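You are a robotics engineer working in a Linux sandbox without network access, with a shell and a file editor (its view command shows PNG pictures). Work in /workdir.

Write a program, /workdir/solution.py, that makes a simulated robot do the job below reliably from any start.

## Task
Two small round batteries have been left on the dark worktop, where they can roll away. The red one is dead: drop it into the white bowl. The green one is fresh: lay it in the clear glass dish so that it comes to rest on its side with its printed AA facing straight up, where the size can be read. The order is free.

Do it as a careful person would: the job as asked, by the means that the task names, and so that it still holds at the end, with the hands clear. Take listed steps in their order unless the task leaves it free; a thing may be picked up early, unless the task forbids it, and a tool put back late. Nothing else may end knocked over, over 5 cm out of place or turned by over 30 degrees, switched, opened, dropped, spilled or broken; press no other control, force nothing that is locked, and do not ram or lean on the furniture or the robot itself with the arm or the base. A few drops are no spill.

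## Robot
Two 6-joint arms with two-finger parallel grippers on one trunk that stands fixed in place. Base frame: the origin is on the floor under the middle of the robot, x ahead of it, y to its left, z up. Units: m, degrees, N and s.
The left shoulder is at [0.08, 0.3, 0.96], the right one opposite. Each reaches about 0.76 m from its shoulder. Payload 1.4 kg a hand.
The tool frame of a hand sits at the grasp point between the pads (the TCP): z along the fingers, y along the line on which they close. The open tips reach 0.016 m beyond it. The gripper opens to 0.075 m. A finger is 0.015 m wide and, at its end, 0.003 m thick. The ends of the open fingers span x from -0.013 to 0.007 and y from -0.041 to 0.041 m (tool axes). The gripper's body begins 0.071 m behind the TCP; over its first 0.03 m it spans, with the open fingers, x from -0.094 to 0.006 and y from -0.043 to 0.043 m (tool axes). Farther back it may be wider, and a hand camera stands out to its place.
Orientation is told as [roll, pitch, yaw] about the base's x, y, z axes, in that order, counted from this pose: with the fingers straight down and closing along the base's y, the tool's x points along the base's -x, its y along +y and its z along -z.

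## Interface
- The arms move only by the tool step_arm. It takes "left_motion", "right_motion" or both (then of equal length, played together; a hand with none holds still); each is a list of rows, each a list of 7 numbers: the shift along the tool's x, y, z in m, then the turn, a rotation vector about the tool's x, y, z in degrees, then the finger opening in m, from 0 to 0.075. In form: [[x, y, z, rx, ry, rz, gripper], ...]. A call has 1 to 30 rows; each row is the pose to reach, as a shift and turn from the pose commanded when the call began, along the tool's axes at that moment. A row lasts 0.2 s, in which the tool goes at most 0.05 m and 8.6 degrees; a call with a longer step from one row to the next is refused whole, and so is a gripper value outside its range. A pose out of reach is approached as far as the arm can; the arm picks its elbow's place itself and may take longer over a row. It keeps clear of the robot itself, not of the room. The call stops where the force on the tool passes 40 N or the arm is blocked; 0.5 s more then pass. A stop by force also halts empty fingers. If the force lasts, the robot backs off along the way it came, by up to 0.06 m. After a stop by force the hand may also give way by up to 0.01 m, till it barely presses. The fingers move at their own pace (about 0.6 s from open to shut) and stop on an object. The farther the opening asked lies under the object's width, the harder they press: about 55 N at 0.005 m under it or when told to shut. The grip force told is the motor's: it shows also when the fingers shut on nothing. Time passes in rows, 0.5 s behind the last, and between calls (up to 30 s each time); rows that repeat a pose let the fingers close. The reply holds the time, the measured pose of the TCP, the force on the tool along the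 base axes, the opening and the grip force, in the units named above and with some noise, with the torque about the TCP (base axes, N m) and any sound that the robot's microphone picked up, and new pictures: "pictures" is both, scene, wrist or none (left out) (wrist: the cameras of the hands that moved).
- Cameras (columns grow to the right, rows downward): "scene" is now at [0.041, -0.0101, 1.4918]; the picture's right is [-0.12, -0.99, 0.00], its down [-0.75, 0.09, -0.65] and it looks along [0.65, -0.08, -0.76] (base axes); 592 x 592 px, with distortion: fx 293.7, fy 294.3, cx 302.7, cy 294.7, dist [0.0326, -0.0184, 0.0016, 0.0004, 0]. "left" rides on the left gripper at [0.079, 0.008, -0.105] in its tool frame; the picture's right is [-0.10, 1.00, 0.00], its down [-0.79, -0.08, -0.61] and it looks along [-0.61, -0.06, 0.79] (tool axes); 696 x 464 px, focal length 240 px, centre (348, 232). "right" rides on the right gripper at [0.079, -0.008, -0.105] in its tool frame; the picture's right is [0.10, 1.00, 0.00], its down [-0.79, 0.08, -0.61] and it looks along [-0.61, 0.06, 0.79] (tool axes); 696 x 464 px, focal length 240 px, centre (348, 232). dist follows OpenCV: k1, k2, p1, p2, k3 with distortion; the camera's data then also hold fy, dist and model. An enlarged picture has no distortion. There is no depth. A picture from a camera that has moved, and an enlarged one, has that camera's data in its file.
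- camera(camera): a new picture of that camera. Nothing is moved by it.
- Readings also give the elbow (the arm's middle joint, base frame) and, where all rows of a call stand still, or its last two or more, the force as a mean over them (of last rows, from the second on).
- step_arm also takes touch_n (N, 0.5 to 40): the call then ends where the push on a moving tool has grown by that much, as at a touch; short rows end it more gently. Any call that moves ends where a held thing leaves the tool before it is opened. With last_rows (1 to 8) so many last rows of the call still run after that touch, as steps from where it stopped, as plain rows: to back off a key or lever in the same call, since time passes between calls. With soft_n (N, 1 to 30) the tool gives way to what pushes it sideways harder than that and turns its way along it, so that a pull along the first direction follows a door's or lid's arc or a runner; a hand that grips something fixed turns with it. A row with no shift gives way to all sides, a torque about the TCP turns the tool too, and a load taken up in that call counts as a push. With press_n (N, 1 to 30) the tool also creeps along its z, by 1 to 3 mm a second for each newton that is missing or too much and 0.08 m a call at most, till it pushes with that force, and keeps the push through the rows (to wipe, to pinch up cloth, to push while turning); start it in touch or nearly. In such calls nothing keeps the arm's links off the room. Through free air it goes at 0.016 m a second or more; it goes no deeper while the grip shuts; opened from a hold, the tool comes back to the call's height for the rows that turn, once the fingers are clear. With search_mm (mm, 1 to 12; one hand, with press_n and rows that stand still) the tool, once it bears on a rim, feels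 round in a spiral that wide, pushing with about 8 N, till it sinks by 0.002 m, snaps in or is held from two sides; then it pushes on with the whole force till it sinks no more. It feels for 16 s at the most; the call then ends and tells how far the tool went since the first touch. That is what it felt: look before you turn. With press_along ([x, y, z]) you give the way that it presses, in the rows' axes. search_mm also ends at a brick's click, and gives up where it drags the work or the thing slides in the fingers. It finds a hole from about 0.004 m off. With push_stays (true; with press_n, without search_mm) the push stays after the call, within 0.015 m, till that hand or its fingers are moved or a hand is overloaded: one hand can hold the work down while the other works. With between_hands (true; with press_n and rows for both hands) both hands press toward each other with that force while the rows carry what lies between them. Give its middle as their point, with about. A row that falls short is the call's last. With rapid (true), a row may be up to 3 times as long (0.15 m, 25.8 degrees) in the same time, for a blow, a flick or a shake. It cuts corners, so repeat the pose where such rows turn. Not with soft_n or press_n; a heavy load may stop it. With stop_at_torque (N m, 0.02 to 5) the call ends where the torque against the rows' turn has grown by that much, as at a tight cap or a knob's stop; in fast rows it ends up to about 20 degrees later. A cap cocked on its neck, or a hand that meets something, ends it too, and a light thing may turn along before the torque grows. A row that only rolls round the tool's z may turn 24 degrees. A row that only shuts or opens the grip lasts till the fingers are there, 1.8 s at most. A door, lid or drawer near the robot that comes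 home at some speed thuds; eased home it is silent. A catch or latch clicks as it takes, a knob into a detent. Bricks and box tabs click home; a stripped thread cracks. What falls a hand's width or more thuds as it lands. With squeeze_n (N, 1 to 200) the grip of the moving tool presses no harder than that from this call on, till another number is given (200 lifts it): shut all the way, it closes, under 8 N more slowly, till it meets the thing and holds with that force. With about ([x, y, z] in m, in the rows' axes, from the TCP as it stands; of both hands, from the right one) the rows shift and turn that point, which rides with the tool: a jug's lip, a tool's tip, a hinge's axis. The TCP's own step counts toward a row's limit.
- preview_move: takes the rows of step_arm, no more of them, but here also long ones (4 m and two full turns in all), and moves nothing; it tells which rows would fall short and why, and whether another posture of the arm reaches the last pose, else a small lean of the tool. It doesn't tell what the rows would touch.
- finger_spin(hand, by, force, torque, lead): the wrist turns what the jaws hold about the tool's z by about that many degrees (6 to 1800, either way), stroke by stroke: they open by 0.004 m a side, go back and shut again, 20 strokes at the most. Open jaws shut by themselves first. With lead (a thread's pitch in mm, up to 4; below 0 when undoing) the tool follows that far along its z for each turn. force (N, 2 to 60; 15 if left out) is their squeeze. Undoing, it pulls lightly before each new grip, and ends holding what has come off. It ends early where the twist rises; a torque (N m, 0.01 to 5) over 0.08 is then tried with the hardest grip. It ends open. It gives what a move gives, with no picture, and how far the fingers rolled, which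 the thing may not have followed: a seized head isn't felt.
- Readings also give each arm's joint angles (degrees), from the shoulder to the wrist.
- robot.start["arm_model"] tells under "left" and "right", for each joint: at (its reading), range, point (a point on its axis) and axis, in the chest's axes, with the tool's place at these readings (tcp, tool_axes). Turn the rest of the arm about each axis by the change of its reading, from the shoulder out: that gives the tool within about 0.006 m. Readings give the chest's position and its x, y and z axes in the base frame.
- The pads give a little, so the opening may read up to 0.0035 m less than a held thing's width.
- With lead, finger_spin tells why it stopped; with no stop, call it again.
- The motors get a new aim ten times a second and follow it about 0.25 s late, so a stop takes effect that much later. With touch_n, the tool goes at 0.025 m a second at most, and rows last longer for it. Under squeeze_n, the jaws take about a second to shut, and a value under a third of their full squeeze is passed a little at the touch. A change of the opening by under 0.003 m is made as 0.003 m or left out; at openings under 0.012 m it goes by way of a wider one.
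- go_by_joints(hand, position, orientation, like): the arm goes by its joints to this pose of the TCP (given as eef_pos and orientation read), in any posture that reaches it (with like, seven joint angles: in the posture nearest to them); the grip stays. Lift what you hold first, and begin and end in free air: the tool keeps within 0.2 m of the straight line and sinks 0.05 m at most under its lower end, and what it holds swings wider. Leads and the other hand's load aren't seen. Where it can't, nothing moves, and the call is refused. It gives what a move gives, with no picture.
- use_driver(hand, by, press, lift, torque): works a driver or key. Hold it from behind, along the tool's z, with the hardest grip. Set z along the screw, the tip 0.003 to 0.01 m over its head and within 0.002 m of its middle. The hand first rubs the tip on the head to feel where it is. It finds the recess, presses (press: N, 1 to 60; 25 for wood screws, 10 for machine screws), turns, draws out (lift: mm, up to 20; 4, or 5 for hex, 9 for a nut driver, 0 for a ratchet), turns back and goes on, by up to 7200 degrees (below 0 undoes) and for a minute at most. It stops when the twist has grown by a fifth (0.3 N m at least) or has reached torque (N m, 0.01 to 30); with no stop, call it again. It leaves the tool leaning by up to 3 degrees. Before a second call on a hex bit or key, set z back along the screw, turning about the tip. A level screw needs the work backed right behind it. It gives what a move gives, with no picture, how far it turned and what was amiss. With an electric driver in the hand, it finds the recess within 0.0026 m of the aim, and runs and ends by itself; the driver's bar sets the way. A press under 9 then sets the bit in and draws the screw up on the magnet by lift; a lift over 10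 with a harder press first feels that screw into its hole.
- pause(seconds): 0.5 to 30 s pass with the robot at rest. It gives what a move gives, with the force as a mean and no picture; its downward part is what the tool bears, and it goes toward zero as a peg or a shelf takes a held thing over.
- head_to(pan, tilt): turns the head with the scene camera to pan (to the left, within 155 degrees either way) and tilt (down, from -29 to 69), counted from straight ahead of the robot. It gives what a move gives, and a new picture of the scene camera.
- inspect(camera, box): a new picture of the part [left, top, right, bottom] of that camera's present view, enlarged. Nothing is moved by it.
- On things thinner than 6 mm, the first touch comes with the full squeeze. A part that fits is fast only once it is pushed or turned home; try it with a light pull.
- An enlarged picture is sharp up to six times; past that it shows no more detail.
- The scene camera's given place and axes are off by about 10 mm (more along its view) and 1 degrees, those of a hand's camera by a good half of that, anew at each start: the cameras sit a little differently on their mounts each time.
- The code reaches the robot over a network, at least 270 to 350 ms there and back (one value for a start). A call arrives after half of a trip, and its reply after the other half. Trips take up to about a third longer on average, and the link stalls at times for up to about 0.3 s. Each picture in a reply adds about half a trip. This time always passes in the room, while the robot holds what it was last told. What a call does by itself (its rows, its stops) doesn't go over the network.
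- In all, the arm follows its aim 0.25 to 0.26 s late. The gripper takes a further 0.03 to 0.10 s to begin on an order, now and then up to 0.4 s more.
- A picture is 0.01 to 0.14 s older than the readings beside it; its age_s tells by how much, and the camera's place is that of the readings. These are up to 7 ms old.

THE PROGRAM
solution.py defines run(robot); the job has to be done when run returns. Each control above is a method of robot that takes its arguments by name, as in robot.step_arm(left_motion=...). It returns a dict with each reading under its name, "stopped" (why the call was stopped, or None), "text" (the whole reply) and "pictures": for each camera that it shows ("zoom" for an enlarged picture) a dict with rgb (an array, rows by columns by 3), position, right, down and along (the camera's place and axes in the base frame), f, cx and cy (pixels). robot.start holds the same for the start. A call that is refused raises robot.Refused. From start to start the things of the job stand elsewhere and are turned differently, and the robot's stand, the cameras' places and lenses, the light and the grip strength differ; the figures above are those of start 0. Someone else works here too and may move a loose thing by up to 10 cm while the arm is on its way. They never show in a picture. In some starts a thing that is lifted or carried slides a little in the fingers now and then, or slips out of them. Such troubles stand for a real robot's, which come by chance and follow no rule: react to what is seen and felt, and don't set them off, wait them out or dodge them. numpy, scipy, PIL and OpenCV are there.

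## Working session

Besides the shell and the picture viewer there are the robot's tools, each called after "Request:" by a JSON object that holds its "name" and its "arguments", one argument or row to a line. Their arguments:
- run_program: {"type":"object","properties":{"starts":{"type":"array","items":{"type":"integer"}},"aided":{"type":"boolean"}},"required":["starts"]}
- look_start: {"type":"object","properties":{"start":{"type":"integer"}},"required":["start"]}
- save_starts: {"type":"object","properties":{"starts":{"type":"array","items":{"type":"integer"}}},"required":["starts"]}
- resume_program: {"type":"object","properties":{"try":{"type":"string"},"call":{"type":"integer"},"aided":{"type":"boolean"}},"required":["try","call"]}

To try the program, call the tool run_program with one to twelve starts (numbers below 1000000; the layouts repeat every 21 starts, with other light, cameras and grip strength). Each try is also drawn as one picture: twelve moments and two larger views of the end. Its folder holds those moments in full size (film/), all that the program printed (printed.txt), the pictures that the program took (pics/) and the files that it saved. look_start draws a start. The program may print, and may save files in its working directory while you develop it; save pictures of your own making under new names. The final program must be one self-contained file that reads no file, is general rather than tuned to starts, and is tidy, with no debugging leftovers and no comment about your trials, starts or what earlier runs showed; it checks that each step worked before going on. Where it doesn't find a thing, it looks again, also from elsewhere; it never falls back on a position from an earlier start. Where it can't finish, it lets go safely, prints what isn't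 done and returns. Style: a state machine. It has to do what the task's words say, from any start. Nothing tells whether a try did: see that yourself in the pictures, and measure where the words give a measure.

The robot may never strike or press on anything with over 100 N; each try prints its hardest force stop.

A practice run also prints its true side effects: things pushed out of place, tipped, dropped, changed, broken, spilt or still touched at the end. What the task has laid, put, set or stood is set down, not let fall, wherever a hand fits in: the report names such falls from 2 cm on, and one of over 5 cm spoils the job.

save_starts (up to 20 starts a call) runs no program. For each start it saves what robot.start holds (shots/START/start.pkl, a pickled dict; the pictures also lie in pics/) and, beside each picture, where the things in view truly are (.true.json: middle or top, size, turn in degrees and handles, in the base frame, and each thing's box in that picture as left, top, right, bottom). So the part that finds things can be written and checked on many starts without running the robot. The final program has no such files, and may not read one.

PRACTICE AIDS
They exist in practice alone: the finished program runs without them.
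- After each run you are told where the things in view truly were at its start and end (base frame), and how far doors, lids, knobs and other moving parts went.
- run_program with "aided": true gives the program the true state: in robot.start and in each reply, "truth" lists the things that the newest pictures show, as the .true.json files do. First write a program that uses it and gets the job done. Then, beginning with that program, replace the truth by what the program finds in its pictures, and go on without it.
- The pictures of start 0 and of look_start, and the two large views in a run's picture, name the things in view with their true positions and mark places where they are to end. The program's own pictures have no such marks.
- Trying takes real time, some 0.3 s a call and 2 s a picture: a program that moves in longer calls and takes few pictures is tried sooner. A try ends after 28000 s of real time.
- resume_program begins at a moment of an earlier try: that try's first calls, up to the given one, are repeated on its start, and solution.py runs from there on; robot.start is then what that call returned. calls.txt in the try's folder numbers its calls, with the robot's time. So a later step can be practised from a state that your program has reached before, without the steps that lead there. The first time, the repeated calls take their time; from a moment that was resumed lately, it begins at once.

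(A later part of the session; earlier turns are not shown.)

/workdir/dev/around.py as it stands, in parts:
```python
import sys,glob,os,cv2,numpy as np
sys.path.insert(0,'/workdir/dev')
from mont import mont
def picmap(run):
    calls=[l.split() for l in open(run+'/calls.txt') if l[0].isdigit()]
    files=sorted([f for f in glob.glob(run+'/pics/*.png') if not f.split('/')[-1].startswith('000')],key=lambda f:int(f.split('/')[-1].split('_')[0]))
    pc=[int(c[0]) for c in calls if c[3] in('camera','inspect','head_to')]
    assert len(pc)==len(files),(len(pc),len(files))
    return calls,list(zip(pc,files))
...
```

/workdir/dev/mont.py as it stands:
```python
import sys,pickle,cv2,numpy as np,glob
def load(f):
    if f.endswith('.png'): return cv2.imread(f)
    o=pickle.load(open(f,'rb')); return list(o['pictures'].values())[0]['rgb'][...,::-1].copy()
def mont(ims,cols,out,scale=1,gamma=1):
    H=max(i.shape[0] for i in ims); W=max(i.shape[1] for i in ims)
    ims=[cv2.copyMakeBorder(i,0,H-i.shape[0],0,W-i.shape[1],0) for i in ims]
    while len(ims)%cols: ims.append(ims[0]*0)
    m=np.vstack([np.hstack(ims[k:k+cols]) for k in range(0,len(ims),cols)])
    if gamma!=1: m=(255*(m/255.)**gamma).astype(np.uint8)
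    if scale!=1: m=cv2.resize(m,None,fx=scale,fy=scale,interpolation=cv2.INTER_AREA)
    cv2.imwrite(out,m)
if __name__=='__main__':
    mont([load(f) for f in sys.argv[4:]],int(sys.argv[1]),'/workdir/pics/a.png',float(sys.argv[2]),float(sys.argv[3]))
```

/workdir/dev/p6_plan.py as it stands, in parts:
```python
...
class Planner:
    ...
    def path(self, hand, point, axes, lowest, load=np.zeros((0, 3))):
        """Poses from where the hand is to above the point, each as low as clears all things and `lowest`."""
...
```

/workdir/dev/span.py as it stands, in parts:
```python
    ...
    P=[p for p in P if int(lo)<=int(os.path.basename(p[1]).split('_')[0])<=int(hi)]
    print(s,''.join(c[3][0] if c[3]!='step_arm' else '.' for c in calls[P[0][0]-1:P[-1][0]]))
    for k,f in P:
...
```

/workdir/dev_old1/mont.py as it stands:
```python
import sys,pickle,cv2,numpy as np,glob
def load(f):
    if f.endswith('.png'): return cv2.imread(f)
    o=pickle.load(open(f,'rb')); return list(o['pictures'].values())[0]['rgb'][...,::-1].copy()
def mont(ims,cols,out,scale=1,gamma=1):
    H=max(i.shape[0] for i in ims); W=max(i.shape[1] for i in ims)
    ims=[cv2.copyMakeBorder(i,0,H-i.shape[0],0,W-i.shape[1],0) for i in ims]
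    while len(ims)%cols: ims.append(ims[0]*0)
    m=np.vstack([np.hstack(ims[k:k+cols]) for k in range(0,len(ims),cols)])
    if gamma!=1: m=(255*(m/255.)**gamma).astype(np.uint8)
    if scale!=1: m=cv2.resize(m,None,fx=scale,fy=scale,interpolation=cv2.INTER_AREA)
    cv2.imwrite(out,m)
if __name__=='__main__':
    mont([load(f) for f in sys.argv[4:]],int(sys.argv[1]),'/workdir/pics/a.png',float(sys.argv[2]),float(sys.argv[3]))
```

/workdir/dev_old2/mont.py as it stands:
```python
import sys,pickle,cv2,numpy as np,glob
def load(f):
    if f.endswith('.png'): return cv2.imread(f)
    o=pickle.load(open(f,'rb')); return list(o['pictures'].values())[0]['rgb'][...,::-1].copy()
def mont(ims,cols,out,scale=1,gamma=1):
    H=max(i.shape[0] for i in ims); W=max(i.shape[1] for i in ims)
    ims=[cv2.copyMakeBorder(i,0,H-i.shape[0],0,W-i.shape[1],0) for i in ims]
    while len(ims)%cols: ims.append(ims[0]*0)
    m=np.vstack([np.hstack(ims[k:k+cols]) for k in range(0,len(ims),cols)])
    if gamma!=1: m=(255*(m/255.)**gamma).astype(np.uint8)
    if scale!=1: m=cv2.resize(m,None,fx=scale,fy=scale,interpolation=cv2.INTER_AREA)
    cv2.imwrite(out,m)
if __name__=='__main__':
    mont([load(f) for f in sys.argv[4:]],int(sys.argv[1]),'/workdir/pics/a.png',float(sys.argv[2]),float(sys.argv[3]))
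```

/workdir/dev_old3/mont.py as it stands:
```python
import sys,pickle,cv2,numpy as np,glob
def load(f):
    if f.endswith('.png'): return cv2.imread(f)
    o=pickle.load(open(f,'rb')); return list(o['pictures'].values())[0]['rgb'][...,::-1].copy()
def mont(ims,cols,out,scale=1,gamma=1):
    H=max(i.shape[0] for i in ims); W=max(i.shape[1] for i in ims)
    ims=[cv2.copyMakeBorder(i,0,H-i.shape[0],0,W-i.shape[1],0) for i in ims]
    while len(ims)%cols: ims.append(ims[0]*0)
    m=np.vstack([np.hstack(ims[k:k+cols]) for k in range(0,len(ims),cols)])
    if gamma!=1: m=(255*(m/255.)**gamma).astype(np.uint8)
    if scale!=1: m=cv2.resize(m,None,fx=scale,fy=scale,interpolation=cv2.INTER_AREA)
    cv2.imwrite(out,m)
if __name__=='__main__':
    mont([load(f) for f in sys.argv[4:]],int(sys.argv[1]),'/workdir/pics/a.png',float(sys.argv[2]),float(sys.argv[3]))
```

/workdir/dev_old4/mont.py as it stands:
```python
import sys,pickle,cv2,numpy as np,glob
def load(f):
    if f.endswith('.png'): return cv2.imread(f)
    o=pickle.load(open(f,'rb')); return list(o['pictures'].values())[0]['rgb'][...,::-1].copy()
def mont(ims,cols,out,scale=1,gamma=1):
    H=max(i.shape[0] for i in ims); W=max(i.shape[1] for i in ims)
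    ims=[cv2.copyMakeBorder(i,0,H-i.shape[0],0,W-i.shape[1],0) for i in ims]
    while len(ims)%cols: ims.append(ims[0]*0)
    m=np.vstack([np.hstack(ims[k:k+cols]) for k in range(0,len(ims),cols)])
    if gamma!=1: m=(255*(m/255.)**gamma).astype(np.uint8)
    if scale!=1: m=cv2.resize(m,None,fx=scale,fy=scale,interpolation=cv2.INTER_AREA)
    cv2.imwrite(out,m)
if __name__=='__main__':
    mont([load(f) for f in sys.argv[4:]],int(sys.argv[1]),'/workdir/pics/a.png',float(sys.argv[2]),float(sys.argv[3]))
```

View /workdir/pics/a.png

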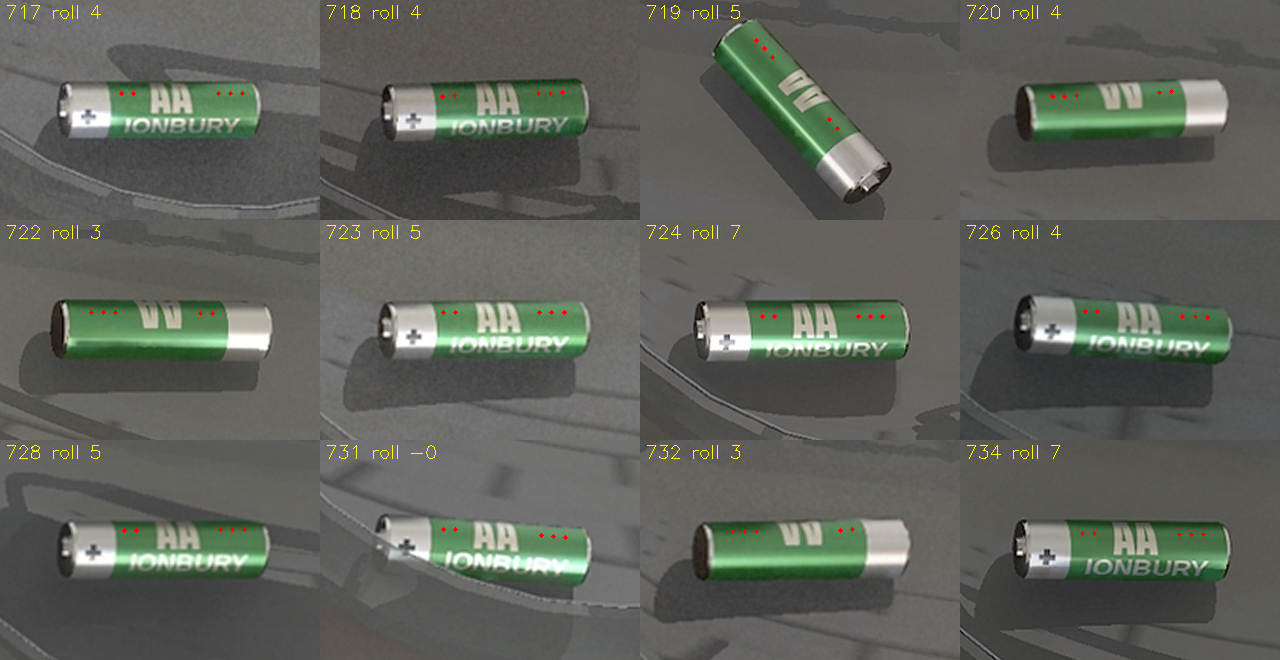

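```bash
cd /workdir; python3 dev/around.py 1 2 717:70 718:39 724:79 726:71 726:105 726:206 728:77 728:108 >/dev/null; python3 - <<'E'
import cv2,numpy as np
a=cv2.imread('/workdir/pics/a.png'); h=a.shape[0]//2
cv2.imwrite('/workdir/pics/b.png',np.hstack([a[:h],a[h:]]))
E
python3 - <<'E'
import sys; sys.path.insert(0,'/workdir/dev')
from around import *
calls,P=picmap('/workdir/runs/038_start731')
print(''.join(c[3][0] if c[3]!='step_arm' else '.' for c in calls[70:]))
ims=[]
for k,f in P[-12:]:
    im=cv2.imread(f); h,w=im.shape[:2]
    if 'scene' in f: im=im[170:330,300:540]; w=240
    im=cv2.resize(im,None,fx=260/w,fy=260/w,interpolation=cv2.INTER_AREA); im=im[max(0,(im.shape[0]-173)//2):][:173]
    im=(255*(im/255.)**0.7).astype(np.uint8); cv2.putText(im,f'731 #{k}',(3,14),0,0.5,(0,255,255)); ims.append(im)
mont(ims,6,'/workdir/pics/a.png')
a=cv2.imread('/workdir/pics/a.png'); b=cv2.imread('/workdir/pics/b.png')
cv2.imwrite('/workdir/pics/a.png',np.vstack([b,a]))
E
```

```text
i..ci...hii..ci.i...i...i...i...i....i..ci.ci.ci............hii
```

View /workdir/pics/a.png

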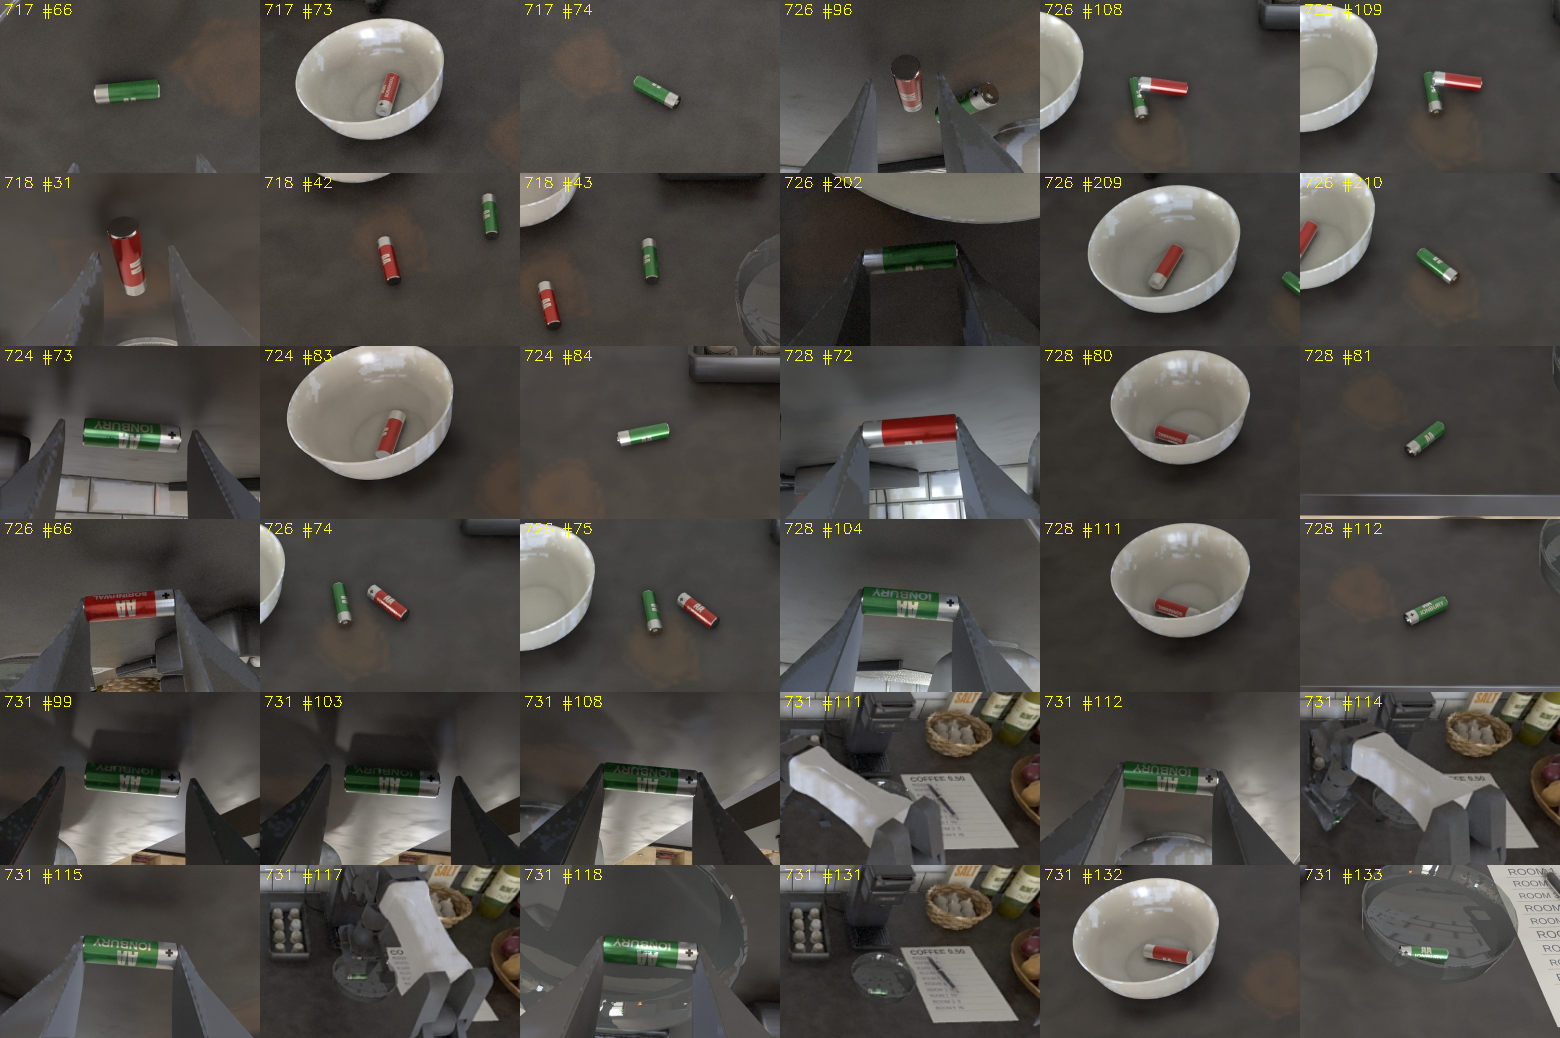

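```bash
cd /workdir && cmp solution.py /tmp/final_v7.py && echo same_as_final_v7 && python3 -m py_compile solution.py && echo compiles && wc -l solution.py && ls -d runs/038_* && for f in runs/038_*/solution.py; do [ -f "$f" ] && cmp solution.py "$f" && echo "same as $f"; done; grep -nE "open\(|pickle|imread|imwrite|np\.load|np\.save|truth|DEV" solution.py | head
```

```text
same_as_final_v7
compiles
1507 solution.py
runs/038_start717
runs/038_start718
runs/038_start719
runs/038_start720
runs/038_start722
runs/038_start723
runs/038_start724
runs/038_start726
runs/038_start728
runs/038_start731
runs/038_start732
runs/038_start734
same as runs/038_start717/solution.py
same as runs/038_start718/solution.py
same as runs/038_start719/solution.py
same as runs/038_start720/solution.py
same as runs/038_start722/solution.py
same as runs/038_start723/solution.py
same as runs/038_start724/solution.py
same as runs/038_start726/solution.py
same as runs/038_start728/solution.py
same as runs/038_start731/solution.py
same as runs/038_start732/solution.py
same as runs/038_start734/solution.py
```

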